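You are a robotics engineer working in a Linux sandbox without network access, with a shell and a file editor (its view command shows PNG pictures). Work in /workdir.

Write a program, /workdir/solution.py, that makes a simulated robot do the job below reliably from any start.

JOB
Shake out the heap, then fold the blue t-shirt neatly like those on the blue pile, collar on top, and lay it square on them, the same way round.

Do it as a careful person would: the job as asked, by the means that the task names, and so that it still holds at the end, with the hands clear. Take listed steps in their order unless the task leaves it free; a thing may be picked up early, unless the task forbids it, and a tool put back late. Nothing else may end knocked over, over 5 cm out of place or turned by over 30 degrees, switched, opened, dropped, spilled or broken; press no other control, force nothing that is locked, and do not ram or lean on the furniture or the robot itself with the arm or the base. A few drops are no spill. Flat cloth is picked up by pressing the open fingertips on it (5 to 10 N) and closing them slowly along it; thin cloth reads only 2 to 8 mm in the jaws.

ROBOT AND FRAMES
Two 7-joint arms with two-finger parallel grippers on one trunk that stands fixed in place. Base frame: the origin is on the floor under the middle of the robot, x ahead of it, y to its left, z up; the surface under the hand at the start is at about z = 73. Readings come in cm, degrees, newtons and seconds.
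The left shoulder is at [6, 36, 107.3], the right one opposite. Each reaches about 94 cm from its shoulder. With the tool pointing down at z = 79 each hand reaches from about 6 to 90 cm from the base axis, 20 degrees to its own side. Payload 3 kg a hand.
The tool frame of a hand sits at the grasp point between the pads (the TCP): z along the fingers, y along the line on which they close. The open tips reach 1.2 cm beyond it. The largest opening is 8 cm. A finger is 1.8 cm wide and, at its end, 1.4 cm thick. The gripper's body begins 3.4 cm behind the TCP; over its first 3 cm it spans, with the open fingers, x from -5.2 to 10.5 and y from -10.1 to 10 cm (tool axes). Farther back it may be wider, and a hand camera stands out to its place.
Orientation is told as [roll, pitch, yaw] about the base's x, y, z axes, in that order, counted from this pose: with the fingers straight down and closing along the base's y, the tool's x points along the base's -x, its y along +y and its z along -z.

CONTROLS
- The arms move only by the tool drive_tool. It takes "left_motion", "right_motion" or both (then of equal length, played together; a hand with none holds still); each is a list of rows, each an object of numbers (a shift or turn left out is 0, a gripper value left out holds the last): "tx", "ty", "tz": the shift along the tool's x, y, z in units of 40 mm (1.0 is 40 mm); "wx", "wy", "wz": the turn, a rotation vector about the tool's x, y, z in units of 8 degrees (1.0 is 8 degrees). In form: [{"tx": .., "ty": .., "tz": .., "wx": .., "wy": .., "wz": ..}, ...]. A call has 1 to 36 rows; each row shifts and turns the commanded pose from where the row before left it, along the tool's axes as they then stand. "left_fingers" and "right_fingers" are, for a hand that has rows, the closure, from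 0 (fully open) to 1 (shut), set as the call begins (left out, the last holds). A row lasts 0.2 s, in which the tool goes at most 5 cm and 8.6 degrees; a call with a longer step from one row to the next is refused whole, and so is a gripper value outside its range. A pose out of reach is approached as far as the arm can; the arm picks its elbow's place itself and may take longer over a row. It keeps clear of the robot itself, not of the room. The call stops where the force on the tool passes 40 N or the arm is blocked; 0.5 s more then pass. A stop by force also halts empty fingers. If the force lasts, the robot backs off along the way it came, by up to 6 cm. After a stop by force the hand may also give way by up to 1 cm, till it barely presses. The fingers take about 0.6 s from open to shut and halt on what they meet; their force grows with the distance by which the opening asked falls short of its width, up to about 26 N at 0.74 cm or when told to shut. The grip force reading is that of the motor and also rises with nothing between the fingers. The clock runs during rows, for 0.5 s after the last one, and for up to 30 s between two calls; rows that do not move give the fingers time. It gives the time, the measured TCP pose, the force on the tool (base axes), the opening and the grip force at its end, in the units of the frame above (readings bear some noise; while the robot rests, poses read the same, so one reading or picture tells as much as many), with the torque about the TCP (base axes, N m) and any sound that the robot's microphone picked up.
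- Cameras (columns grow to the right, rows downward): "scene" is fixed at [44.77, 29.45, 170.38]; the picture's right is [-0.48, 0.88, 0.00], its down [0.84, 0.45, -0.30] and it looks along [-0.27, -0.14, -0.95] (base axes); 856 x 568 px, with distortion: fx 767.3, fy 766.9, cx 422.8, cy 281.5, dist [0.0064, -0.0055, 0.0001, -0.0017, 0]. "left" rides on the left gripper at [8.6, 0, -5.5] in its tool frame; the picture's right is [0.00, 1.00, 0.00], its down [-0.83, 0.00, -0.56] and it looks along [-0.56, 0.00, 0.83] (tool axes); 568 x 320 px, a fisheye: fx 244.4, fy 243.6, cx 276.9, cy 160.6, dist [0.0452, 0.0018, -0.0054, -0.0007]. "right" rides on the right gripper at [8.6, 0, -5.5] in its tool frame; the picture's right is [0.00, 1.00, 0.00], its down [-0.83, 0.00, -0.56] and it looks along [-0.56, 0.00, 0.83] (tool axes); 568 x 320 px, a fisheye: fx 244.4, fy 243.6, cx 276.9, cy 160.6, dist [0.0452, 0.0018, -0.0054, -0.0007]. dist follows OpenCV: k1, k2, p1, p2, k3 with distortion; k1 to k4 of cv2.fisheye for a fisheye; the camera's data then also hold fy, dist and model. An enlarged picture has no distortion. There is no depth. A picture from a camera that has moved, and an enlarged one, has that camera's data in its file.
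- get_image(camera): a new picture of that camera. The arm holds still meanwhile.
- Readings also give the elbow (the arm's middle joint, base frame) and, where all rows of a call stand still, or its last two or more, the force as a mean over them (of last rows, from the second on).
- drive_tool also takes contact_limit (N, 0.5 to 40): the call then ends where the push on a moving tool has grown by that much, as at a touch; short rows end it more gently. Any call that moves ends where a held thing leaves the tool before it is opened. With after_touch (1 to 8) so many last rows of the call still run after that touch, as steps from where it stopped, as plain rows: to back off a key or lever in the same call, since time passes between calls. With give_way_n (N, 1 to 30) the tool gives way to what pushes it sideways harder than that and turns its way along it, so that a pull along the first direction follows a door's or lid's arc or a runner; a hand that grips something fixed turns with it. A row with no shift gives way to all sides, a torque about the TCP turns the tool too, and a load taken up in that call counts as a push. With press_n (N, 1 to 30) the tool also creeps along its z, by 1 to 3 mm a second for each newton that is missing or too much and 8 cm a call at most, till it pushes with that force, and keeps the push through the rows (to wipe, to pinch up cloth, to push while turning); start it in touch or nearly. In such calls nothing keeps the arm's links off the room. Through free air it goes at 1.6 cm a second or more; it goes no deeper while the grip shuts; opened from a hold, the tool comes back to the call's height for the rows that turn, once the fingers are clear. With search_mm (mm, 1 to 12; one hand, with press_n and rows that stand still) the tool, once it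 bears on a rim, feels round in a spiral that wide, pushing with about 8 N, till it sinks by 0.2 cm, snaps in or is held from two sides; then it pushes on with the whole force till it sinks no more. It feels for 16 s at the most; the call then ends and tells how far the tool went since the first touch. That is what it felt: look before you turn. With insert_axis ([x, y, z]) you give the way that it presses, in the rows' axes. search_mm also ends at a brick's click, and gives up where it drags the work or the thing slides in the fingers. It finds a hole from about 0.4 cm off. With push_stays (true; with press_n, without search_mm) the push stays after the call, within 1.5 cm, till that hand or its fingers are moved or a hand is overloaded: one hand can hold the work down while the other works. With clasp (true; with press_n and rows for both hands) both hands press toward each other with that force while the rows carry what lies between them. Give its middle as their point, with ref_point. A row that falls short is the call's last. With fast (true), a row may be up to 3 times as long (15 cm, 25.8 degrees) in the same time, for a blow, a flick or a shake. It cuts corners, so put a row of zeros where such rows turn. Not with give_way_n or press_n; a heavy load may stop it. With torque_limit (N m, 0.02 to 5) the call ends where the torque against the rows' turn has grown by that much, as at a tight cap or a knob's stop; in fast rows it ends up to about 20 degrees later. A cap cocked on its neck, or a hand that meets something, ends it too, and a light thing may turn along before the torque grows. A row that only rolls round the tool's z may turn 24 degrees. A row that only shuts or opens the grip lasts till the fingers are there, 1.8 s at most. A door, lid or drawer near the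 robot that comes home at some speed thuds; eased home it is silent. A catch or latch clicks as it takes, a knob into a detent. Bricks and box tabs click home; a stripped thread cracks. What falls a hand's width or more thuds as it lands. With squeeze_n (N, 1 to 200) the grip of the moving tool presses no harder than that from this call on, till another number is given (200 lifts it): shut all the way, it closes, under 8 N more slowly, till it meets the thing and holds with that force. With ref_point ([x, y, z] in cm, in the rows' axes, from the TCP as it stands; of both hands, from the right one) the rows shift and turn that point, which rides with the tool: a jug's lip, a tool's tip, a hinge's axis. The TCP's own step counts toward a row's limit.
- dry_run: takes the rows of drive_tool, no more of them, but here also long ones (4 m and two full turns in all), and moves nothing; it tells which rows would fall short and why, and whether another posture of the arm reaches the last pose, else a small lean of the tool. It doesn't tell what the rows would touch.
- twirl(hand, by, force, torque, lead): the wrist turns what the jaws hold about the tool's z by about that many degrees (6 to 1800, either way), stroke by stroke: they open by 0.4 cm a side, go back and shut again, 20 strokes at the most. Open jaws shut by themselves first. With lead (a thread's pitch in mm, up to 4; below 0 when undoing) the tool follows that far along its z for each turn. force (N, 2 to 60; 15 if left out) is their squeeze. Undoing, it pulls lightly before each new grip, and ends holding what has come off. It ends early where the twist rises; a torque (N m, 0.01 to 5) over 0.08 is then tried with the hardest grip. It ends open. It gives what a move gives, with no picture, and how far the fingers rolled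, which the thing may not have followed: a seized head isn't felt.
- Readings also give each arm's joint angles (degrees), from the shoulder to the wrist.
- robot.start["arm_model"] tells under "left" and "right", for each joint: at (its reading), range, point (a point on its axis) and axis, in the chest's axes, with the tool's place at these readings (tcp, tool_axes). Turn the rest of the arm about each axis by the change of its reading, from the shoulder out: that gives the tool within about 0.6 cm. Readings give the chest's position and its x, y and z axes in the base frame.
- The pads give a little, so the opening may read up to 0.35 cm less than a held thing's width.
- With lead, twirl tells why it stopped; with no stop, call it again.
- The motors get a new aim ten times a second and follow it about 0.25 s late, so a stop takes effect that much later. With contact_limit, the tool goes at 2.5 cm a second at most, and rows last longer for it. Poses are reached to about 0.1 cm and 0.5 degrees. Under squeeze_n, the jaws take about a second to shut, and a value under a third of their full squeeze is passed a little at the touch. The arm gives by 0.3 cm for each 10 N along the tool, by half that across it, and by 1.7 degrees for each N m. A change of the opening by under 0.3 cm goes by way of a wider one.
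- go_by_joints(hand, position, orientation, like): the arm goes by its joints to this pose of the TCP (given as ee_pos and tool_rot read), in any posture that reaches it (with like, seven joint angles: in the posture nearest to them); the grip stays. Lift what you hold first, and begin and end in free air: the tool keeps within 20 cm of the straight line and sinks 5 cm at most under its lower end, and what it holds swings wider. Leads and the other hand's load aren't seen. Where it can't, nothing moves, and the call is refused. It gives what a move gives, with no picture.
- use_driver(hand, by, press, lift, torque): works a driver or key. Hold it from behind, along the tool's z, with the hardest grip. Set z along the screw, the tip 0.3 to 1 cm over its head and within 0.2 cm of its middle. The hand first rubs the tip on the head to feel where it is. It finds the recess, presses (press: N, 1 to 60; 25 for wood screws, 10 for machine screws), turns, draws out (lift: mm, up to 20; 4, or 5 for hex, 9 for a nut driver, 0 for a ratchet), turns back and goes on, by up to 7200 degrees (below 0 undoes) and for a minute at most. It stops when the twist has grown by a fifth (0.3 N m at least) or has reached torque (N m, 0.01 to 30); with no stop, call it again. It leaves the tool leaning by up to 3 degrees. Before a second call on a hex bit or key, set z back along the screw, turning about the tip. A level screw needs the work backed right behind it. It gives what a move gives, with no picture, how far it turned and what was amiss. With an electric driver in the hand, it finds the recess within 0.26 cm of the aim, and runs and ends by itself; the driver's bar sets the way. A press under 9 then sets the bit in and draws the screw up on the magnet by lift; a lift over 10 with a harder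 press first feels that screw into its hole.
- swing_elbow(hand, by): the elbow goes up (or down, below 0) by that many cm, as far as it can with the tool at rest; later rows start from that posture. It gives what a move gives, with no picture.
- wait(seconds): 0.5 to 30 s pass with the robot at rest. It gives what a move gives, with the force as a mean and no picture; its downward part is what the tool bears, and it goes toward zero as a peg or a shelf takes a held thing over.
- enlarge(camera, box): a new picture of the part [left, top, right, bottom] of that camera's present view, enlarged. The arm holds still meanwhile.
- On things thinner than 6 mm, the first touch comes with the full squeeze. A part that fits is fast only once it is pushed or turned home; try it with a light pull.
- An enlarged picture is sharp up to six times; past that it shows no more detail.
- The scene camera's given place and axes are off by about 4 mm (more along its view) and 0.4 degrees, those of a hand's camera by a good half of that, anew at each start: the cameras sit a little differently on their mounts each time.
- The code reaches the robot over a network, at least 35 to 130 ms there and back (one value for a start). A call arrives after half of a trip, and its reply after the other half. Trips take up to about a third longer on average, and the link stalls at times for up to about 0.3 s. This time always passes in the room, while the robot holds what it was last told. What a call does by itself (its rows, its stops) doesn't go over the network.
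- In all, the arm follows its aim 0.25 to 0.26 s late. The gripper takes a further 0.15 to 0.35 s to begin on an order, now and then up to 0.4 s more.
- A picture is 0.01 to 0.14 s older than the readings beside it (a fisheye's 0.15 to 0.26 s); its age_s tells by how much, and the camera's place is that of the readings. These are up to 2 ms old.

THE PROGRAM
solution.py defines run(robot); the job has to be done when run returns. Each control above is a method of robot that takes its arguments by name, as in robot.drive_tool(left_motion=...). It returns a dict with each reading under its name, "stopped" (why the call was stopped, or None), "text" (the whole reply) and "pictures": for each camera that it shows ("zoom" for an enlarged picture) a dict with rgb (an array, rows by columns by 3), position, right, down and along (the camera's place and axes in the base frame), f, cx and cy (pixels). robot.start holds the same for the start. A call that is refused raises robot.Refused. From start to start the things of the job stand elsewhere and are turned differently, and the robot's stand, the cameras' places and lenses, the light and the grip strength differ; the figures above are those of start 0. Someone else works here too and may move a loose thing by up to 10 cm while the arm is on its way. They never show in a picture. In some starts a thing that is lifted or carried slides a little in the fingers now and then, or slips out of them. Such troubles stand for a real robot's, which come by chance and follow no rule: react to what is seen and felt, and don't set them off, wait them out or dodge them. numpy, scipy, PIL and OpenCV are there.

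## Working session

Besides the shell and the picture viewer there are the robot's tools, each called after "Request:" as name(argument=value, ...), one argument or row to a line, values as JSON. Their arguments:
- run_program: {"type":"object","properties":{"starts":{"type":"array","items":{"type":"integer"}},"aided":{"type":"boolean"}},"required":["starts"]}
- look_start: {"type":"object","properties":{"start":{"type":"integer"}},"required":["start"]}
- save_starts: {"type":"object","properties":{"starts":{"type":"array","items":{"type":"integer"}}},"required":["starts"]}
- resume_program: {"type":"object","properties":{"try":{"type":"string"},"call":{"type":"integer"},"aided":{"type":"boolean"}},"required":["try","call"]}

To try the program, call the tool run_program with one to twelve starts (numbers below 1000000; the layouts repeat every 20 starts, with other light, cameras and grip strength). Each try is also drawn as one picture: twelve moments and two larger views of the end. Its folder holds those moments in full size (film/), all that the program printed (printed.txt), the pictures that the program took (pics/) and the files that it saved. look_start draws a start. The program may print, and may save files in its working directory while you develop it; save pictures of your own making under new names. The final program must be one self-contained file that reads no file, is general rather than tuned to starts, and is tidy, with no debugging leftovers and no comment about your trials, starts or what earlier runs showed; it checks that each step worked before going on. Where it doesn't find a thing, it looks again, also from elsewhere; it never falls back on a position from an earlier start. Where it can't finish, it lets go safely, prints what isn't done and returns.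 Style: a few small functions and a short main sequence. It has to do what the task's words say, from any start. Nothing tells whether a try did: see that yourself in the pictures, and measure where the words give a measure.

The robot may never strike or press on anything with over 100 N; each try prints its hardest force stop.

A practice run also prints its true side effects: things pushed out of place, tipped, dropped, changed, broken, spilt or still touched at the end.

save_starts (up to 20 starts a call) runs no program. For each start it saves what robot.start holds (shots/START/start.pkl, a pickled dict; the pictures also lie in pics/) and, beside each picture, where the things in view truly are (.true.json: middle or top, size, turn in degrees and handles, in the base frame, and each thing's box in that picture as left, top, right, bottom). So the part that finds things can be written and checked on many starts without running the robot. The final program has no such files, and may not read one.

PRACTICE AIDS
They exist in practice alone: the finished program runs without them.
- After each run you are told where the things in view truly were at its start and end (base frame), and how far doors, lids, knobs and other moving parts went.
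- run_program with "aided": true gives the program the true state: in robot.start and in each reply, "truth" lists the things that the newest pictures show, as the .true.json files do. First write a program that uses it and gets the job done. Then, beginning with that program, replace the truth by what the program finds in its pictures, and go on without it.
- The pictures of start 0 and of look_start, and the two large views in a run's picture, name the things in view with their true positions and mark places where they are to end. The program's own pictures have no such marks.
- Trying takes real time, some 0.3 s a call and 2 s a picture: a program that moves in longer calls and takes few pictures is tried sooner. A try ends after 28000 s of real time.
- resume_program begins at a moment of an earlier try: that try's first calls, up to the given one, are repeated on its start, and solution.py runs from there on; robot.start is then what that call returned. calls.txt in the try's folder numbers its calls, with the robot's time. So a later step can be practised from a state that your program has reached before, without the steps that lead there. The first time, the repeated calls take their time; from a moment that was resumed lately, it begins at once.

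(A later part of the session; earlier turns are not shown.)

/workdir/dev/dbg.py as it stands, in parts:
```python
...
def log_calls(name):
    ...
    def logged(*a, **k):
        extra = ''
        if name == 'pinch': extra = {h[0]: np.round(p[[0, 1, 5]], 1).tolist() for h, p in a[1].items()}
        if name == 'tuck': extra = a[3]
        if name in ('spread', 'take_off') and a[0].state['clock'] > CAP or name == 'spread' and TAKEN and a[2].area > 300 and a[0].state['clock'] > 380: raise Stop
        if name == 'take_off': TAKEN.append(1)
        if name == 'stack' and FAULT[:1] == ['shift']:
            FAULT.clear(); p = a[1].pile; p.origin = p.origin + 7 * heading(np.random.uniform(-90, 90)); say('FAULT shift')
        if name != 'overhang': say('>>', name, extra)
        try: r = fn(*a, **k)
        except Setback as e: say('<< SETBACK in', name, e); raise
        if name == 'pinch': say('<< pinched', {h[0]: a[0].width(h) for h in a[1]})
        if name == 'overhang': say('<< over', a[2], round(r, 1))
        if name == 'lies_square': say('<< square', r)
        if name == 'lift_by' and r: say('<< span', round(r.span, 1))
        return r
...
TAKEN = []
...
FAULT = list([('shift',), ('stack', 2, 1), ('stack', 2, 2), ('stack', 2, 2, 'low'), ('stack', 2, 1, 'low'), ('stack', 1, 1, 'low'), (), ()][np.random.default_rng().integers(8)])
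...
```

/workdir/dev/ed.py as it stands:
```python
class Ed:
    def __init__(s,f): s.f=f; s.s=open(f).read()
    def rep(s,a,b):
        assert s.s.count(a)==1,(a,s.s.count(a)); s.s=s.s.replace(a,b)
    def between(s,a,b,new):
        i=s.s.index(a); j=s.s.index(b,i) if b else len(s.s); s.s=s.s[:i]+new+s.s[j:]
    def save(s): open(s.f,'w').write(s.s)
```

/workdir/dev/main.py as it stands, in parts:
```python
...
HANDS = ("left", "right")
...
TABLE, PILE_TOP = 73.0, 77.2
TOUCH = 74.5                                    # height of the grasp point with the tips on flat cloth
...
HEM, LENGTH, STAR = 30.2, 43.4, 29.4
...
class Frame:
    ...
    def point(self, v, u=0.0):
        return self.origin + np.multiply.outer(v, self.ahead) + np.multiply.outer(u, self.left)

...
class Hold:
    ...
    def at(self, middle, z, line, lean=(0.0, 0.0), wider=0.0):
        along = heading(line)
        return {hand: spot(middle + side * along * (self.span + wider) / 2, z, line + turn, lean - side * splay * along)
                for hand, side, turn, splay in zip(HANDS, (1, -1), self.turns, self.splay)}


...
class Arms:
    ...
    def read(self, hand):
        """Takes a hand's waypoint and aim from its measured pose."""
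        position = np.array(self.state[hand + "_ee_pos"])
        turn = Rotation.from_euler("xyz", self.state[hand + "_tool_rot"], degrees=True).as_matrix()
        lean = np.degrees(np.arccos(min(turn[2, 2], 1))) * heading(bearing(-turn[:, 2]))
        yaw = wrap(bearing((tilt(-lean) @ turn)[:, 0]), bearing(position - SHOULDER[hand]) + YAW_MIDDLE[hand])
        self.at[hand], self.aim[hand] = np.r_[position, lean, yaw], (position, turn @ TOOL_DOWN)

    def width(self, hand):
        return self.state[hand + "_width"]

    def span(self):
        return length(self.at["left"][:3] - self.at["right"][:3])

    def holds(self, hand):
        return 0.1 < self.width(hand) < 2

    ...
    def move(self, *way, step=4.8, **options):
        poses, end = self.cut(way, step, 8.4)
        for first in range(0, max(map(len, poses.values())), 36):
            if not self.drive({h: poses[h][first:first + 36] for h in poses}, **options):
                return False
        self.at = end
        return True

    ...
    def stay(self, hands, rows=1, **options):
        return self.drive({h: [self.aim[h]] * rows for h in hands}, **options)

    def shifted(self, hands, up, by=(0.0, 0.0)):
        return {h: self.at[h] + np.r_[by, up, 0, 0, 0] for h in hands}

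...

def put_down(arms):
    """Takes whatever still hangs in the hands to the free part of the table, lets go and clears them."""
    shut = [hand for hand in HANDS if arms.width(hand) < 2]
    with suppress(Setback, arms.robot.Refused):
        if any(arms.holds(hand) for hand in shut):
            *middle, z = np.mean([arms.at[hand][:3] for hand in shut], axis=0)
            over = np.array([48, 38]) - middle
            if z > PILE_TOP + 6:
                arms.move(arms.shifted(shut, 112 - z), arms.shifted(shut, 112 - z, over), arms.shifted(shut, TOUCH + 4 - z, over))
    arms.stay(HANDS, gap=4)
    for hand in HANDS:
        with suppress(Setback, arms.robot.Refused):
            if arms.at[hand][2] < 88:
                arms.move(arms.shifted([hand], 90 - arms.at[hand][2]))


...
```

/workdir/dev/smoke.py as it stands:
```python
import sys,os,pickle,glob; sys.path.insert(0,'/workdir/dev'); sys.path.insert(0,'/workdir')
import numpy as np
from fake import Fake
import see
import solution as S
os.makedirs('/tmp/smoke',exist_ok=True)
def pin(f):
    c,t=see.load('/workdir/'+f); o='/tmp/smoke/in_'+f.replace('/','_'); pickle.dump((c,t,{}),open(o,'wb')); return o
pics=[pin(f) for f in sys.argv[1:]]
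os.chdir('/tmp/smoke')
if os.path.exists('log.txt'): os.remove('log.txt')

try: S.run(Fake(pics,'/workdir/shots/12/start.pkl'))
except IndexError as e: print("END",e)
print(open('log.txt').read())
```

View /workdir/dev/t.png

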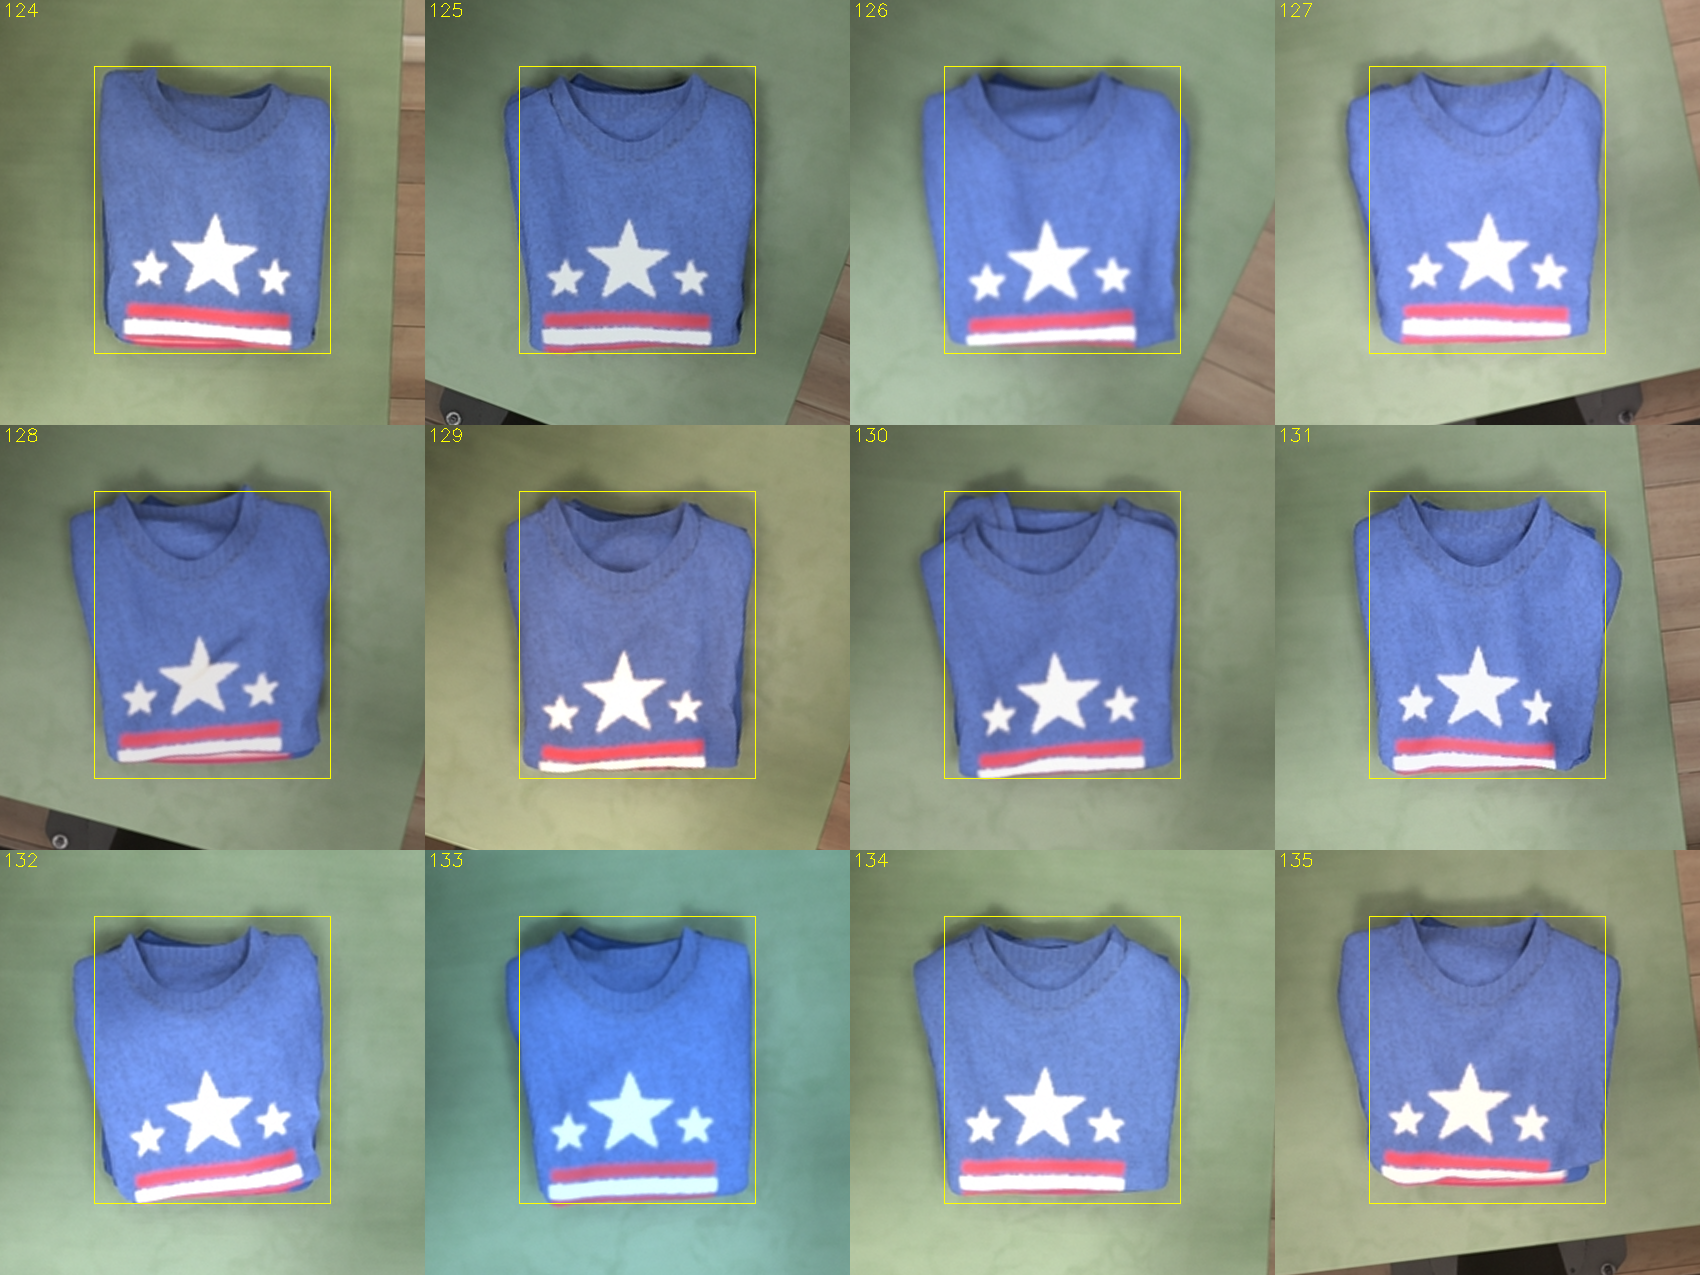

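View /workdir/dev/t2.png

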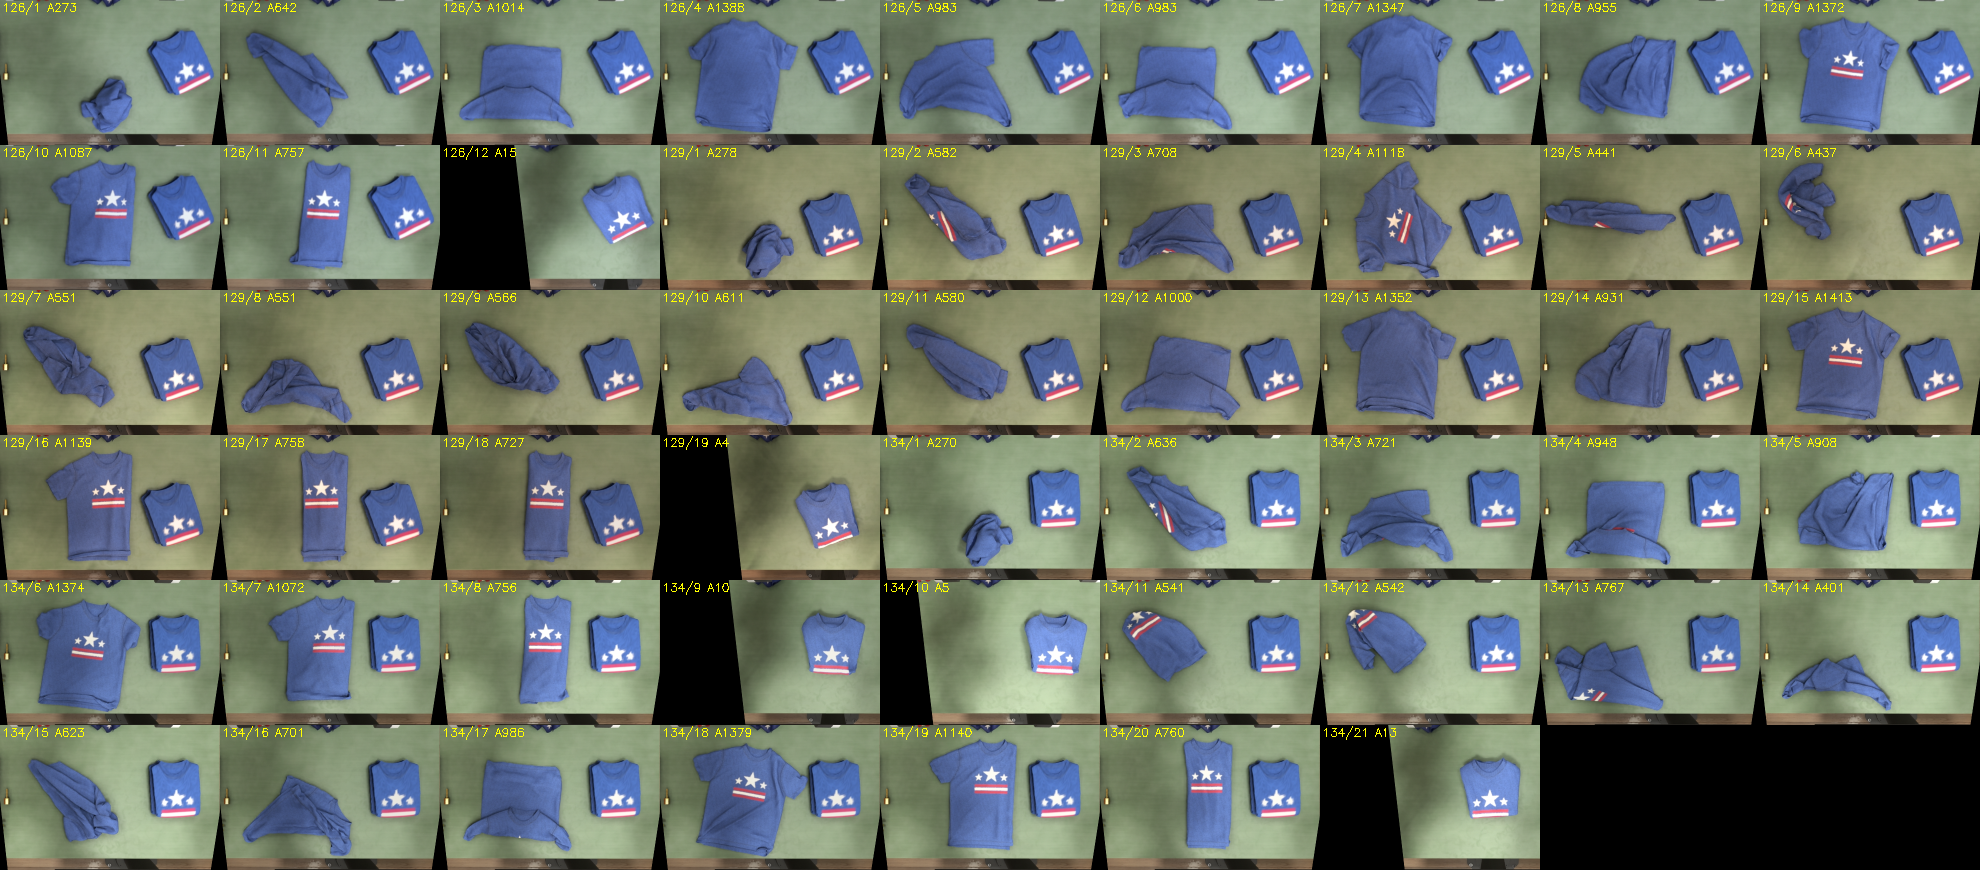

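```bash
cd /workdir; cat > /tmp/e.py <<'E'
import sys; sys.path.insert(0,'dev')
from ed import Ed
e=Ed('dev/main.py')
e.between("def put_down(arms):","    arms.stay(HANDS, gap=4)",'''def put_down(arms):
    """Takes whatever still hangs in the hands to the free part of the table, lets go and clears them."""
    shut = {hand: arms.at[hand] for hand in HANDS if arms.width(hand) < 2}
    if any(arms.holds(hand) for hand in shut):
        *middle, z = np.mean([point[:3] for point in shut.values()], axis=0)
        closer = min(1, HEM / arms.span())
        way = [{hand: np.r_[(48, 38) + closer * (point[:2] - middle), height, point[3:]] for hand, point in shut.items()}
               for height in (112, TOUCH + 4)]
        with suppress(Setback, arms.robot.Refused):
            if z > PILE_TOP + 6:
                arms.move(arms.shifted(shut, 112 - z), *way)
''')
e.save()
E
python /tmp/e.py; sed -n '/^def put_down/,/^# ---/p' dev/main.py; cat dev/main.py dev/dbg.py > solution.py; python - <<'E'
import re
s=open('solution.py').read()
s=re.sub(r"\nFAULT = list\(.*","\nFAULT = list([('lift_by', 2, 0), ('lift_by', 2, 1), ('spread', 2, 1)][np.random.default_rng().integers(3)])",s)
s=s.replace("        if name == 'take_off': TAKEN.append(1)","        if name == 'spread' and not FAULT: raise Stop")
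open('solution.py','w').write(s)
E
python dev/smoke.py runs/031_start95/p0[1-4]*.pkl | cut -c1-170 | tail -14
```

```text
def put_down(arms):
    """Takes whatever still hangs in the hands to the free part of the table, lets go and clears them."""
    shut = {hand: arms.at[hand] for hand in HANDS if arms.width(hand) < 2}
    if any(arms.holds(hand) for hand in shut):
        *middle, z = np.mean([point[:3] for point in shut.values()], axis=0)
        closer = min(1, HEM / arms.span())
        way = [{hand: np.r_[(48, 38) + closer * (point[:2] - middle), height, point[3:]] for hand, point in shut.items()}
               for height in (112, TOUCH + 4)]
        with suppress(Setback, arms.robot.Refused):
            if z > PILE_TOP + 6:
                arms.move(arms.shifted(shut, 112 - z), *way)
    arms.stay(HANDS, gap=4)
    for hand in HANDS:
        with suppress(Setback, arms.robot.Refused):
            if arms.at[hand][2] < 88:
                arms.move(arms.shifted([hand], 90 - arms.at[hand][2]))


# ---------------------------------------------------------------- seeingTraceback (most recent call last):
  File "/workdir/dev/smoke.py", line 13, in <module>
    try: S.run(Fake(pics,'/workdir/shots/12/start.pkl'))
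         ~~~~~^^^^^^^^^^^^^^^^^^^^^^^^^^^^^^^^^^^^^^^^^^
  File "/workdir/solution.py", line 849, in run
    try: _run(SPY)
         ~~~~^^^^^
  File "/workdir/solution.py", line 766, in run
    view = lay_flat(arms, eyes)
  File "/workdir/solution.py", line 822, in logged
    try: r = fn(*a, **k)
             ~~^^^^^^^^^
  File "/workdir/solution.py", line 636, in lay_flat
    last = spread(arms, eyes, view, last)
  File "/workdir/solution.py", line 822, in logged
    try: r = fn(*a, **k)
             ~~^^^^^^^^^
  File "/workdir/solution.py", line 616, in spread
    hold = lift_by(arms, grips, eyes.pile, turning if face_down else laying)
  File "/workdir/solution.py", line 822, in logged
    try: r = fn(*a, **k)
             ~~^^^^^^^^^
  File "/workdir/solution.py", line 589, in lift_by
    arms.carry(hold.at((52, 38), HANG, LINE))
    ~~~~~~~~~~^^^^^^^^^^^^^^^^^^^^^^^^^^^^^^^
  File "/workdir/solution.py", line 842, in carry
    self.stay(hands, 3, gap=3); self.stay(hands, 1, gap=0); raise Setback('injected')
    ~~~~~~~~~^^^^^^^^^^^^^^^^^
  File "/workdir/solution.py", line 217, in stay
    return self.drive({h: [self.aim[h]] * rows for h in hands}, **options)
           ~~~~~~~~~~^^^^^^^^^^^^^^^^^^^^^^^^^^^^^^^^^^^^^^^^^^^^^^^^^^^^^
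  File "/workdir/solution.py", line 190, in drive
    self.state = self.robot.drive_tool(**self.motions(poses), **options)
                 ~~~~~~~~~~~~~~~~~~~~~^^^^^^^^^^^^^^^^^^^^^^^^^^^^^^^^^^
  File "/workdir/solution.py", line 794, in call
    try: l = getattr(s.r, name)(**kw)
             ~~~~~~~~~~~~~~~~~~^^^^^^
  File "/workdir/dev/fake.py", line 28, in drive_tool
    assert len(n)==1; s.t+=0.6+0.2*n.pop(); return s.reply(stop)
           ^^^^^^^^^
AssertionError
```

```bash
cd /workdir; ls; ls dev; wc -l dev/main.py dev/main_v7.py dev/dbg.py; diff dev/main.py dev/main_v7.py; cat dev/dbg.py
```

```text
dev
pics
runs
shots
solution.py
start0
cal.py
dbg.py
drymap.py
e1.py
e10.py
e11.py
e12.py
e13.py
e14.py
e15.py
e16.py
e17.py
e18.py
e19.py
e2.py
e20.py
e3.py
e4.py
e5.py
e6.py
e7.py
e8.py
e9.py
ed.py
fake.py
lib0.py
lib1.py
m0.py
m1.py
m2.py
m3.py
m4.py
m5.py
m6.py
m7.py
m8.py
m9.py
main.py
main_v1.py
main_v3.py
main_v4.py
main_v5.py
main_v6.py
main_v7.py
map.py
orth.py
ov.py
ov0.png
ov1.png
ov2.png
ov3.png
ov4.png
see.py
sheet.py
smoke.py
sum.py
t.png
t2.png
  778 dev/main.py
  776 dev/main_v7.py
   72 dev/dbg.py
 1626 total
277,283c277,281
<     shut = {hand: arms.at[hand] for hand in HANDS if arms.width(hand) < 2}
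<     if any(arms.holds(hand) for hand in shut):
<         *middle, z = np.mean([point[:3] for point in shut.values()], axis=0)
<         closer = min(1, HEM / arms.span())
<         way = [{hand: np.r_[(48, 38) + closer * (point[:2] - middle), height, point[3:]] for hand, point in shut.items()}
<                for height in (112, TOUCH + 4)]
<         with suppress(Setback, arms.robot.Refused):
---
>     shut = [hand for hand in HANDS if arms.width(hand) < 2]
>     with suppress(Setback, arms.robot.Refused):
>         if any(arms.holds(hand) for hand in shut):
>             *middle, z = np.mean([arms.at[hand][:3] for hand in shut], axis=0)
>             over = np.array([48, 38]) - middle
285c283
<                 arms.move(arms.shifted(shut, 112 - z), *way)
---
>                 arms.move(arms.shifted(shut, 112 - z), arms.shifted(shut, 112 - z, over), arms.shifted(shut, TOUCH + 4 - z, over))


# ---- development hooks
import time, pickle, re, sys
def say(*a):
    with open('log.txt', 'a') as f: print(*a, file=f)
class Spy:
    def __init__(s, r): s.r = r; s.start = r.start; s.Refused = r.Refused; s.t0 = time.time(); s.n = 0; s.k = 0; s.last = r.start
    def __getattr__(s, name):
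        def call(**kw):
            f = sys._getframe(1); names = []
            while f and len(names) < 9:
                if f.f_code.co_name not in ('drive', 'move', 'go', 'stay', 'carry', 'can', 'swing_to', '<genexpr>', 'call', 'run', '<module>', '<lambda>', 'logged') and f.f_code.co_filename == sys._getframe(0).f_code.co_filename: names.append(f.f_code.co_name)
                f = f.f_back
            who = '<'.join(names[:2]); s.k += 1
            try: l = getattr(s.r, name)(**kw)
            except s.Refused as e:
                say(f'#{s.k} [{who}] REFUSED {name} {e}'); raise
            if name == 'dry_run':
                if 'every row' not in l['text']: say(f'#{s.k} [{who}] dry/{len(kw.get("left_motion") or kw.get("right_motion"))}', l['text'][:150].replace('\n', ' '))
            elif name in ('get_image', 'enlarge'):
                s.n += 1; c = kw['camera']
                pickle.dump((l['pictures']['zoom' if name == 'enlarge' else c], l.get('truth'), {k: v for k, v in s.last.items() if k != 'pictures'}), open(f'p{s.n:02d}_{c}.pkl', 'wb'))
                t = [t for t in l.get('truth') or [] if t['name'] == 'blue t-shirt']
                say(f'#{s.k} [{who}] PIC {s.n} {s.last["clock"]}s', *([t[0]['lies_open'], t[0]['top_z']] if t else []))
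            else:
                s.last = l
                hs = [h for h in HANDS if h+'_motion' in kw or kw.get('hand') == h]
                notes = [x[:200] for x in l['text'].split('\n') if not re.match(r'(clock|left_|right_|chest|left joints|right joints|stops so|hardest)', x)]
                if who[:6] != 'glance' or notes: say(f"#{s.k} [{who}] {time.time()-s.t0:.0f}r {l['clock']}s", *[f"|{h[0]} {np.round(l[h+'_ee_pos'],1).tolist()} {np.round(l[h+'_tool_rot']).astype(int).tolist()} F{l[h+'_ft_force']} w{l[h+'_width']}".replace(', ', ',') for h in hs], *notes)
            return l
        return call
def log_calls(name):
    fn = globals()[name]
    def logged(*a, **k):
        extra = ''
        if name == 'pinch': extra = {h[0]: np.round(p[[0, 1, 5]], 1).tolist() for h, p in a[1].items()}
        if name == 'tuck': extra = a[3]
        if name in ('spread', 'take_off') and a[0].state['clock'] > CAP or name == 'spread' and TAKEN and a[2].area > 300 and a[0].state['clock'] > 380: raise Stop
        if name == 'take_off': TAKEN.append(1)
        if name == 'stack' and FAULT[:1] == ['shift']:
            FAULT.clear(); p = a[1].pile; p.origin = p.origin + 7 * heading(np.random.uniform(-90, 90)); say('FAULT shift')
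        if name != 'overhang': say('>>', name, extra)
        try: r = fn(*a, **k)
        except Setback as e: say('<< SETBACK in', name, e); raise
        if name == 'pinch': say('<< pinched', {h[0]: a[0].width(h) for h in a[1]})
        if name == 'overhang': say('<< over', a[2], round(r, 1))
        if name == 'lies_square': say('<< square', r)
        if name == 'lift_by' and r: say('<< span', round(r.span, 1))
        return r
    globals()[name] = logged
for _n in ('pinch', 'shake_out', 'spread', 'lift_by', 'turn_round', 'tuck', 'stack', 'put_down', 'lies_square', 'lay_flat', 'take_off', 'overhang'): log_calls(_n)
_run = run
TAKEN = []
CAP = 600
FAULT = list([('shift',), ('stack', 2, 1), ('stack', 2, 2), ('stack', 2, 2, 'low'), ('stack', 2, 1, 'low'), ('stack', 1, 1, 'low'), (), ()][np.random.default_rng().integers(8)])
_carry = Arms.carry
def carry(self, *way, **k):
    if FAULT and sys._getframe(1).f_code.co_name == FAULT[0]:
        FAULT[1] -= 1
        if FAULT[1] == 0:
            if FAULT[3:]: self.go(*way[:-1], **k)
            hands = list(np.random.permutation(list(way[-1])))[:FAULT[2]]; say('FAULT', FAULT, hands); FAULT.clear()
            self.stay(hands, 3, gap=3); self.stay(hands, 1, gap=0); raise Setback('injected')
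    return _carry(self, *way, **k)
Arms.carry = carry
class Stop(BaseException): pass
def run(robot):
    global SPY
    SPY = Spy(robot)
    try: _run(SPY)
    except Stop: say('CAP')
```

```bash
cd /workdir; sed -n 1,420p dev/main.py
```

```text
"""Shakes out the heaped t-shirt, folds it and lays it on the pile.

The shirt is shaken and spread until it lies face up with its hem toward the robot. Each side is then
tucked under, and the strip is lifted at its middle and laid on the pile, collar half on top.
Every step is chosen from a fresh look. Lengths are in cm and angles in degrees, in the base frame.
"""
from collections import namedtuple
from contextlib import suppress
from itertools import permutations, product

import cv2
import numpy as np
from scipy import ndimage
from scipy.optimize import brentq
from scipy.spatial.transform import Rotation

HANDS = ("left", "right")
SHOULDER = {"left": np.array([6.0, 36.0, 107.3]), "right": np.array([6.0, -36.0, 107.3])}
YAW_MIDDLE = {"left": -45.0, "right": 45.0}     # of the wrist's range, from the arm's own bearing
TOOL_DOWN = np.diag([-1.0, 1.0, -1.0])
TABLE, PILE_TOP = 73.0, 77.2
TOUCH = 74.5                                    # height of the grasp point with the tips on flat cloth
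HANG = 121.0                                    # height at which the whole shirt hangs free
LEFT_LIMIT = 61.0                               # beyond it a lowered hand comes too near the case
PATIENCE = 1800.0                               # seconds after which no new attempt is begun
LINE = 84.0                                     # bearing from the right hand to the left one while laying

# The shirt: hem width, length, and the big star's distance from the hem.
HEM, LENGTH, STAR = 30.2, 43.4, 29.4
# A folded shirt: width, length, and the big star's distance from the fold.
FOLDED_WIDTH, FOLDED_LENGTH, FOLDED_STAR = 18.4, 22.0, 7.2
# The strip is tucked narrower than that, since its sides open a little while it hangs.
STRIP = 16.8

CELL = 0.2
GRID = np.stack(np.meshgrid(np.arange(16, 80, CELL), np.arange(-24, 72, CELL), indexing="ij"), -1)

Blob = namedtuple("Blob", "middle across narrow long")
Corner = namedtuple("Corner", "tip inward score")
Grip = namedtuple("Grip", "centre inward")
Hem = namedtuple("Hem", "fit frame span")


class Setback(Exception):
    """A step did not work: the shirt is put down and looked at again."""


# ---------------------------------------------------------------- geometry

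def heading(degrees):
    return np.array([np.cos(np.radians(degrees)), np.sin(np.radians(degrees))])


def bearing(vector):
    return float(np.degrees(np.arctan2(vector[1], vector[0])))


def wrap(angle, middle=0.0, period=360.0):
    return (angle - middle + period / 2) % period - period / 2 + middle


def length(vector):
    return np.linalg.norm(vector, axis=-1)


class Frame:
    """Table coordinates: v runs along the given bearing and u to the left of it."""

    def __init__(self, origin, angle):
        self.origin, self.angle = np.asarray(origin, float), angle
        self.ahead, self.left = heading(angle), heading(angle + 90)

    def point(self, v, u=0.0):
        return self.origin + np.multiply.outer(v, self.ahead) + np.multiply.outer(u, self.left)

    def local(self, points):
        return (points - self.origin) @ self.ahead, (points - self.origin) @ self.left

    def patch(self, v_range, u_range):
        return self.point(*np.meshgrid(np.arange(*v_range, 0.5), np.arange(*u_range, 0.5))).reshape(-1, 2)


def spot(xy, z, yaw, lean=(0.0, 0.0)):
    """A waypoint of one hand; lean is the way, in degrees, in which its fingers point off the vertical."""
    return np.array([*xy, z, *lean, yaw], float)


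def tilt(lean):
    return Rotation.from_rotvec([lean[1], -lean[0], 0], degrees=True).as_matrix()


def tool_pose(hand, point):
    """Position and axes at a waypoint, leaned as far as needed to keep the elbow within its range."""
    position = point[:3]
    axes = tilt(point[3:5]) @ Rotation.from_euler("z", point[5], degrees=True).as_matrix() @ TOOL_DOWN
    out = heading(bearing(position - SHOULDER[hand]))

    def stretch(degrees):
        fingers = tilt(degrees * out) @ axes[:, 2]
        arm = position - 20.7 * fingers - SHOULDER[hand]
        along = arm @ fingers
        return np.hypot(along, length(arm - along * fingers) - 8.8)

    for side, limit, most in ((1, 70.6, 60), (-1, 21.5, -35)):
        if side * (stretch(0) - limit) > 0:
            if side * (stretch(most) - limit) > 0:
                raise Setback("a waypoint is out of reach")
            return position, tilt(brentq(lambda degrees: stretch(degrees) - limit, 0, most) * out) @ axes
    return position, axes


class Hold:
    """Two hands a span apart. The line is the bearing from the right hand to the left one."""

    def __init__(self, span, turns, splay=(0.0, 0.0)):
        self.span, self.turns, self.splay = span, turns, splay

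    def at(self, middle, z, line, lean=(0.0, 0.0), wider=0.0):
        along = heading(line)
        return {hand: spot(middle + side * along * (self.span + wider) / 2, z, line + turn, lean - side * splay * along)
                for hand, side, turn, splay in zip(HANDS, (1, -1), self.turns, self.splay)}


# ---------------------------------------------------------------- arms

class Arms:
    """Moves the hands along ways (lists of {hand: waypoint}) and keeps the latest readings."""

    def __init__(self, robot):
        self.robot, self.state = robot, robot.start
        self.at, self.aim = {}, {}
        for hand in HANDS:
            self.read(hand)

    def read(self, hand):
        """Takes a hand's waypoint and aim from its measured pose."""
        position = np.array(self.state[hand + "_ee_pos"])
        turn = Rotation.from_euler("xyz", self.state[hand + "_tool_rot"], degrees=True).as_matrix()
        lean = np.degrees(np.arccos(min(turn[2, 2], 1))) * heading(bearing(-turn[:, 2]))
        yaw = wrap(bearing((tilt(-lean) @ turn)[:, 0]), bearing(position - SHOULDER[hand]) + YAW_MIDDLE[hand])
        self.at[hand], self.aim[hand] = np.r_[position, lean, yaw], (position, turn @ TOOL_DOWN)

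    def width(self, hand):
        return self.state[hand + "_width"]

    def span(self):
        return length(self.at["left"][:3] - self.at["right"][:3])

    def holds(self, hand):
        return 0.1 < self.width(hand) < 2

    def motions(self, poses):
        motions = {}
        for hand in poses:
            rows = motions[hand + "_motion"] = []
            for (position, axes), (target, turned) in zip([self.aim[hand]] + poses[hand], poses[hand]):
                shift = axes.T @ (target - position) / 4
                turn = Rotation.from_matrix(axes.T @ turned).as_rotvec(degrees=True) / 8
                rows.append(dict(zip(("tx", "ty", "tz", "wx", "wy", "wz"), map(float, np.r_[shift, turn]))))
        return motions

    def cut(self, way, step, turn):
        """Cuts a way into poses that are at most one step and one turn apart."""
        here = self.at
        poses = {h: [self.aim[h]] for h in HANDS if any(h in point for point in way)}
        for point in way:
            goal = {**here, **point}
            least = max(max(length(goal[h][:3] - here[h][:3]) / step, abs(goal[h][5] - here[h][5]) / turn) for h in poses)
            for count in range(int(least) + 1, int(least) + 30):
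                leg = {h: [tool_pose(h, here[h] + (goal[h] - here[h]) * (k + 1) / count) for k in range(count)]
                       for h in poses}
                if all(length(b[0] - a[0]) <= step and np.trace(a[1].T @ b[1]) >= 1 + 2 * np.cos(np.radians(turn))
                       for h in poses for a, b in zip(poses[h][-1:] + leg[h], leg[h])):
                    break
            else:
                raise Setback("a waypoint is out of reach")
            poses, here = {h: poses[h] + leg[h] for h in poses}, goal
        return {h: poses[h][1:] for h in poses}, here

    def can(self, *way):
        try:
            return "fall short" not in self.robot.dry_run(**self.motions(self.cut(way, 16, 40)[0]))["text"]
        except (Setback, self.robot.Refused):
            return False

    def drive(self, poses, gap=None, **options):
        """Plays poses as rows and tells whether they ran to their end."""
        if gap is not None:
            options.update({h + "_fingers": 1 - gap / 8 for h in poses})
        self.state = self.robot.drive_tool(**self.motions(poses), **options)
        whole = not self.state["stopped"] and "out of reach" not in self.state["text"]
        for hand in poses:
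            if whole:
                self.aim[hand] = poses[hand][-1]
            else:
                self.read(hand)
        return whole

    def move(self, *way, step=4.8, **options):
        poses, end = self.cut(way, step, 8.4)
        for first in range(0, max(map(len, poses.values())), 36):
            if not self.drive({h: poses[h][first:first + 36] for h in poses}, **options):
                return False
        self.at = end
        return True

    def go(self, *way, **options):
        if not self.move(*way, **options):
            raise Setback("a move was cut short")

    def carry(self, *way, **options):
        self.go(*way, **options)
        if not all(self.holds(hand) for hand in way[-1]):
            raise Setback("the shirt slipped out")

    def stay(self, hands, rows=1, **options):
        return self.drive({h: [self.aim[h]] * rows for h in hands}, **options)

    def shifted(self, hands, up, by=(0.0, 0.0)):
        return {h: self.at[h] + np.r_[by, up, 0, 0, 0] for h in hands}

    def swing_to(self, hand, point, posture):
        """Goes to a waypoint by the joints, which also restores the elbow's place."""
        position, axes = tool_pose(hand, point)
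        angles = Rotation.from_matrix(axes @ TOOL_DOWN).as_euler("xyz", degrees=True)
        self.state = self.robot.go_by_joints(hand=hand, position=position.tolist(), orientation=angles.tolist(), like=posture)
        self.read(hand)


def pinch(arms, points, deeper=None, least=0.17, gap=4.0, force=3.5):
    """Presses the open fingertips on the cloth at the waypoints and closes them along it.

    A hand that catches less than the least thickness tries again, harder and deeper in the cloth."""
    hands = list(points)
    arms.go(*approach(points), gap=gap)
    for retry in range(3):
        if retry:
            points = {h: points[h] + np.r_[deeper[h] if deeper else (0, 0), 0, 0, 0, 0]
                      for h in points if arms.width(h) < least}
            if not points:
                break
            arms.stay(points, gap=gap)
            arms.go(arms.shifted(points, 3), above(points, 3), above(points, 0.3))
        for rows, options in ((3, {}), (1, {"gap": 0})):
            if not arms.stay(points, rows, press_n=force + 1.5 * retry, **options):
                raise Setback("a pinch was stopped")
            for hand in points:
                arms.at[hand][:3] = arms.state[hand + "_ee_pos"]
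                arms.aim[hand] = arms.at[hand][:3].copy(), arms.aim[hand][1]
    if not all(arms.holds(hand) for hand in hands):
        raise Setback("a pinch missed")


def above(points, height):
    return {hand: point + [0, 0, height, 0, 0, 0] for hand, point in points.items()}


def approach(points):
    return [above(points, height) for height in (10, 7, 3.5, 0.3)]


def release(arms, hands, away=(0.0, 0.0)):
    """Opens the fingers and draws them off sideways, which lays the pinched ridge flat."""
    arms.stay(hands, gap=2.2)
    if any(away):
        arms.move(arms.shifted(hands, 0, away), step=3)
    arms.move(arms.shifted(hands, 15))


def shake(arms, hands, depth):
    low = {h: (arms.aim[h][0] - [0, 0, depth], arms.aim[h][1]) for h in hands}
    arms.drive({h: ([low[h]] * 2 + [arms.aim[h]] * 2) * 2 for h in hands}, fast=True)


def put_down(arms):
    """Takes whatever still hangs in the hands to the free part of the table, lets go and clears them."""
    shut = {hand: arms.at[hand] for hand in HANDS if arms.width(hand) < 2}
    if any(arms.holds(hand) for hand in shut):
        *middle, z = np.mean([point[:3] for point in shut.values()], axis=0)
        closer = min(1, HEM / arms.span())
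        way = [{hand: np.r_[(48, 38) + closer * (point[:2] - middle), height, point[3:]] for hand, point in shut.items()}
               for height in (112, TOUCH + 4)]
        with suppress(Setback, arms.robot.Refused):
            if z > PILE_TOP + 6:
                arms.move(arms.shifted(shut, 112 - z), *way)
    arms.stay(HANDS, gap=4)
    for hand in HANDS:
        with suppress(Setback, arms.robot.Refused):
            if arms.at[hand][2] < 88:
                arms.move(arms.shifted([hand], 90 - arms.at[hand][2]))


# ---------------------------------------------------------------- seeing

class View:
    """A picture from above, laid out on the table: the shirt, its print and the pile."""

    def __init__(self, picture, pile):
        self.eye = np.asarray(picture["position"])
        rays = np.dstack([GRID, np.full(GRID.shape[:2], TABLE + 0.3)]) - self.eye
        rays = rays @ np.array([picture["right"], picture["down"], picture["along"]]).T
        pixels = (picture["f"] * rays[..., :2] / rays[..., 2:] + [picture["cx"], picture["cy"]]).astype(np.float32)
        self.colours = cv2.remap(picture["rgb"], pixels[..., 0], pixels[..., 1], cv2.INTER_LINEAR)
        logs = np.log(cv2.GaussianBlur(self.colours, (0, 0), 0.6) + 6.0)
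        logs -= np.median(logs[logs[..., 1] > np.maximum(logs[..., 0], logs[..., 2] + 0.05)], axis=0)
        r, g, b = np.moveaxis(logs, -1, 0)
        free = (GRID[..., 0] < 73.2) & (GRID[..., 1] < 69.5)
        blue = (b - g > 0.35) & (b - r > 0.4) & free
        red = (r - g > 0.45) & (b - g > 0.25) & free
        pale = ndimage.binary_dilation(blue | red, iterations=10) & (GRID[..., 0] > 22.8) & (GRID[..., 1] > -19) & free
        pale &= (r > np.median(r[blue]) + 0.6) & (b - g > 0.05) & ~red & ~blue if blue.any() else False
        white = ndimage.binary_opening(pale & (b - g > 0.12), iterations=2)
        self.cloth = ndimage.binary_fill_holes(ndimage.binary_closing(blue | red | white, iterations=2))
        self.red = red
        self.prints = find_prints(pale & self.cloth, red)
        self.pile = self.find_pile(pile)
        self.hidden = self.pile_outline() if self.pile else np.zeros_like(free)
        self.shirt = largest(ndimage.binary_opening(self.cloth & ~self.hidden, iterations=2))
        self.points = GRID[self.shirt]
        self.area = len(self.points) * CELL ** 2
        self.front = next((p for p in self.prints if self.share(self.shirt, p.origin) == 1), None)
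        self.clear = ndimage.binary_erosion(free & ~self.hidden, iterations=3, border_value=1)

    @staticmethod
    def share(layer, points):
        """The mean of a layer over some points of the table."""
        cells = np.clip(np.round((np.reshape(points, (-1, 2)) - GRID[0, 0]) / CELL), 0, np.array(layer.shape) - 1)
        return layer[tuple(cells.astype(int).T)].mean()

    def raised(self, points, z):
        """Where points seen on the table truly are if they lie at height z."""
        return self.eye[:2] + (points - self.eye[:2]) * (self.eye[2] - z) / (self.eye[2] - TABLE - 0.3)

    def find_pile(self, known):
        """The pile's frame at the middle of its fold; where cloth covers it, the one last seen."""
        folds = [Frame(self.raised(p.origin, PILE_TOP - 0.8) - FOLDED_STAR * p.ahead, p.angle) for p in self.prints]
        if known:
            folds = [f for f in folds if length(f.origin - known.origin) < 12 and abs(wrap(f.angle - known.angle)) < 40]
        else:
            folds = [f for f in folds if self.share(self.cloth, f.patch((3, 19), (-6, 6))) > 0.97]
        return min(folds, key=lambda fold: fold.origin[1], default=known)

    def pile_outline(self):
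        def box(margin):
            return self.pile.point(*np.meshgrid([-margin, FOLDED_LENGTH + margin], np.array([-1, 1]) * (FOLDED_WIDTH / 2 + margin)))
        top = self.raised(box(0.4), 2 * TABLE - PILE_TOP)
        hull = cv2.convexHull(np.round((np.r_[box(1.6), top] - GRID[0, 0]) / CELL).reshape(-1, 2)[:, ::-1].astype(np.int32))
        return cv2.fillConvexPoly(np.zeros(GRID.shape[:2], np.uint8), hull, 1) > 0

    def outline(self):
        """The shirt's outline, a point every quarter of a centimetre."""
        contour = max(cv2.findContours(self.shirt.astype(np.uint8), cv2.RETR_EXTERNAL, cv2.CHAIN_APPROX_NONE)[0], key=len)
        outline = ndimage.gaussian_filter1d(GRID[contour[:, 0, 1], contour[:, 0, 0]], 1.5, axis=0, mode="wrap")
        run = np.r_[0, np.cumsum(length(np.diff(outline, axis=0)))]
        return np.stack([np.interp(np.arange(0, run[-1], 0.25), run, c) for c in outline.T], -1)

    def deepest(self):
        """The point of the shirt that is farthest from its outline."""
        return GRID.reshape(-1, 2)[np.argmax(ndimage.distance_transform_edt(self.shirt))]

    def corners(self):
        """Corners of the outline; the more pointed, the likelier the tip of a sleeve or the end of the hem."""
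        outline = self.outline()
        tips = outline @ [1, 1j]
        narrow, wide = (np.angle((np.roll(tips, k) - tips) / (np.roll(tips, -k) - tips), deg=True) % 360 for k in (12, 32))
        angles = 0.4 * narrow + 0.6 * wide
        corners = []
        for i in np.flatnonzero((angles == ndimage.minimum_filter1d(angles, 33, mode="wrap")) & (angles < 150)):
            inward = self.points[length(self.points - outline[i]) < 4].mean(0) - outline[i]
            if self.share(self.clear, outline[i]):
                corners.append(Corner(outline[i], bearing(inward), (130 - max(angles[i], 75)) / 40))
        return corners

    def hem(self):
        """The end of the outline that fits the hem best, with a frame that leads from its middle to the collar."""
        outline, hems = self.outline(), []
        for angle in range(0, 360, 5):
            v, u = Frame((0, 0), angle).local(outline)
            right, left = (outline[np.argmax(np.where(v < v.min() + 10, side * u - v, -np.inf))] for side in (-1, 1))
            span, frame = length(left - right), Frame((left + right) / 2, bearing(left - right) - 90)
            if span > 20:
                side = max(span, HEM) / 2 + 1.5
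                inside = self.share(self.shirt, frame.patch((1.5, 20), (1.5 - span / 2, span / 2 - 1.5)))
                beyond = self.share(self.shirt, frame.patch((-4.5, -1.5), (-side, side)))
                beside = max(self.share(self.shirt, frame.patch((0, 15), u)) for u in ((side, side + 3), (-side - 3, -side)))
                misfit = 4 * (1 - inside) + 2 * beyond + 1.5 * beside + abs(span - HEM + 0.7) / 16
                if self.front:
                    misfit += 0.35 if abs(wrap(frame.angle - self.front.angle)) > 35 else -0.35
                hems.append(Hem(1 - misfit, frame, span))
        return max(hems, key=lambda hem: hem.fit, default=Hem(0, None, 0))

    def face(self, hem):
        """1 if the shirt lies face up, -1 if face down, 0 if the place of its print is covered."""
        if self.share(self.red, hem.frame.patch((16, 29), (-8, 8))) > 0.03:
            return 1
        return -1 if self.share(self.shirt, hem.frame.patch((34, 37), (-6, 6))) > 0.7 else 0

    def edges(self, frame, v):
        """The right and left edge of the shirt where it crosses v."""
        along, across = frame.local(self.points)
        row = across[abs(along - v) < 0.6]
        return (row.min(), row.max()) if len(row) else (0.0, 0.0)

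    def ends(self, frame, u):
        """The near and far end of the shirt along u."""
        return self.edges(Frame(frame.origin, frame.angle - 90), -u)


def blobs(mask):
    """The middle, the narrow axis and the two sizes of each patch of a mask."""
    labels, _ = ndimage.label(mask)
    for label in np.flatnonzero(np.bincount(labels.ravel())[1:] * CELL ** 2 > 6) + 1:
        points = GRID[labels == label]
        spreads, axes = np.linalg.eigh(np.cov(points.T))
        yield Blob(points.mean(0), axes[:, 0], *np.sqrt(12 * spreads))


def find_prints(white, red):
    """Frames at the big star of each print that lies flat, pointing away from its white stripe, or else the red one."""
    stripes = [(blob, near, far) for mask, near, far in ((white, 4.6, 7), (red, 3.4, 5.4))
```

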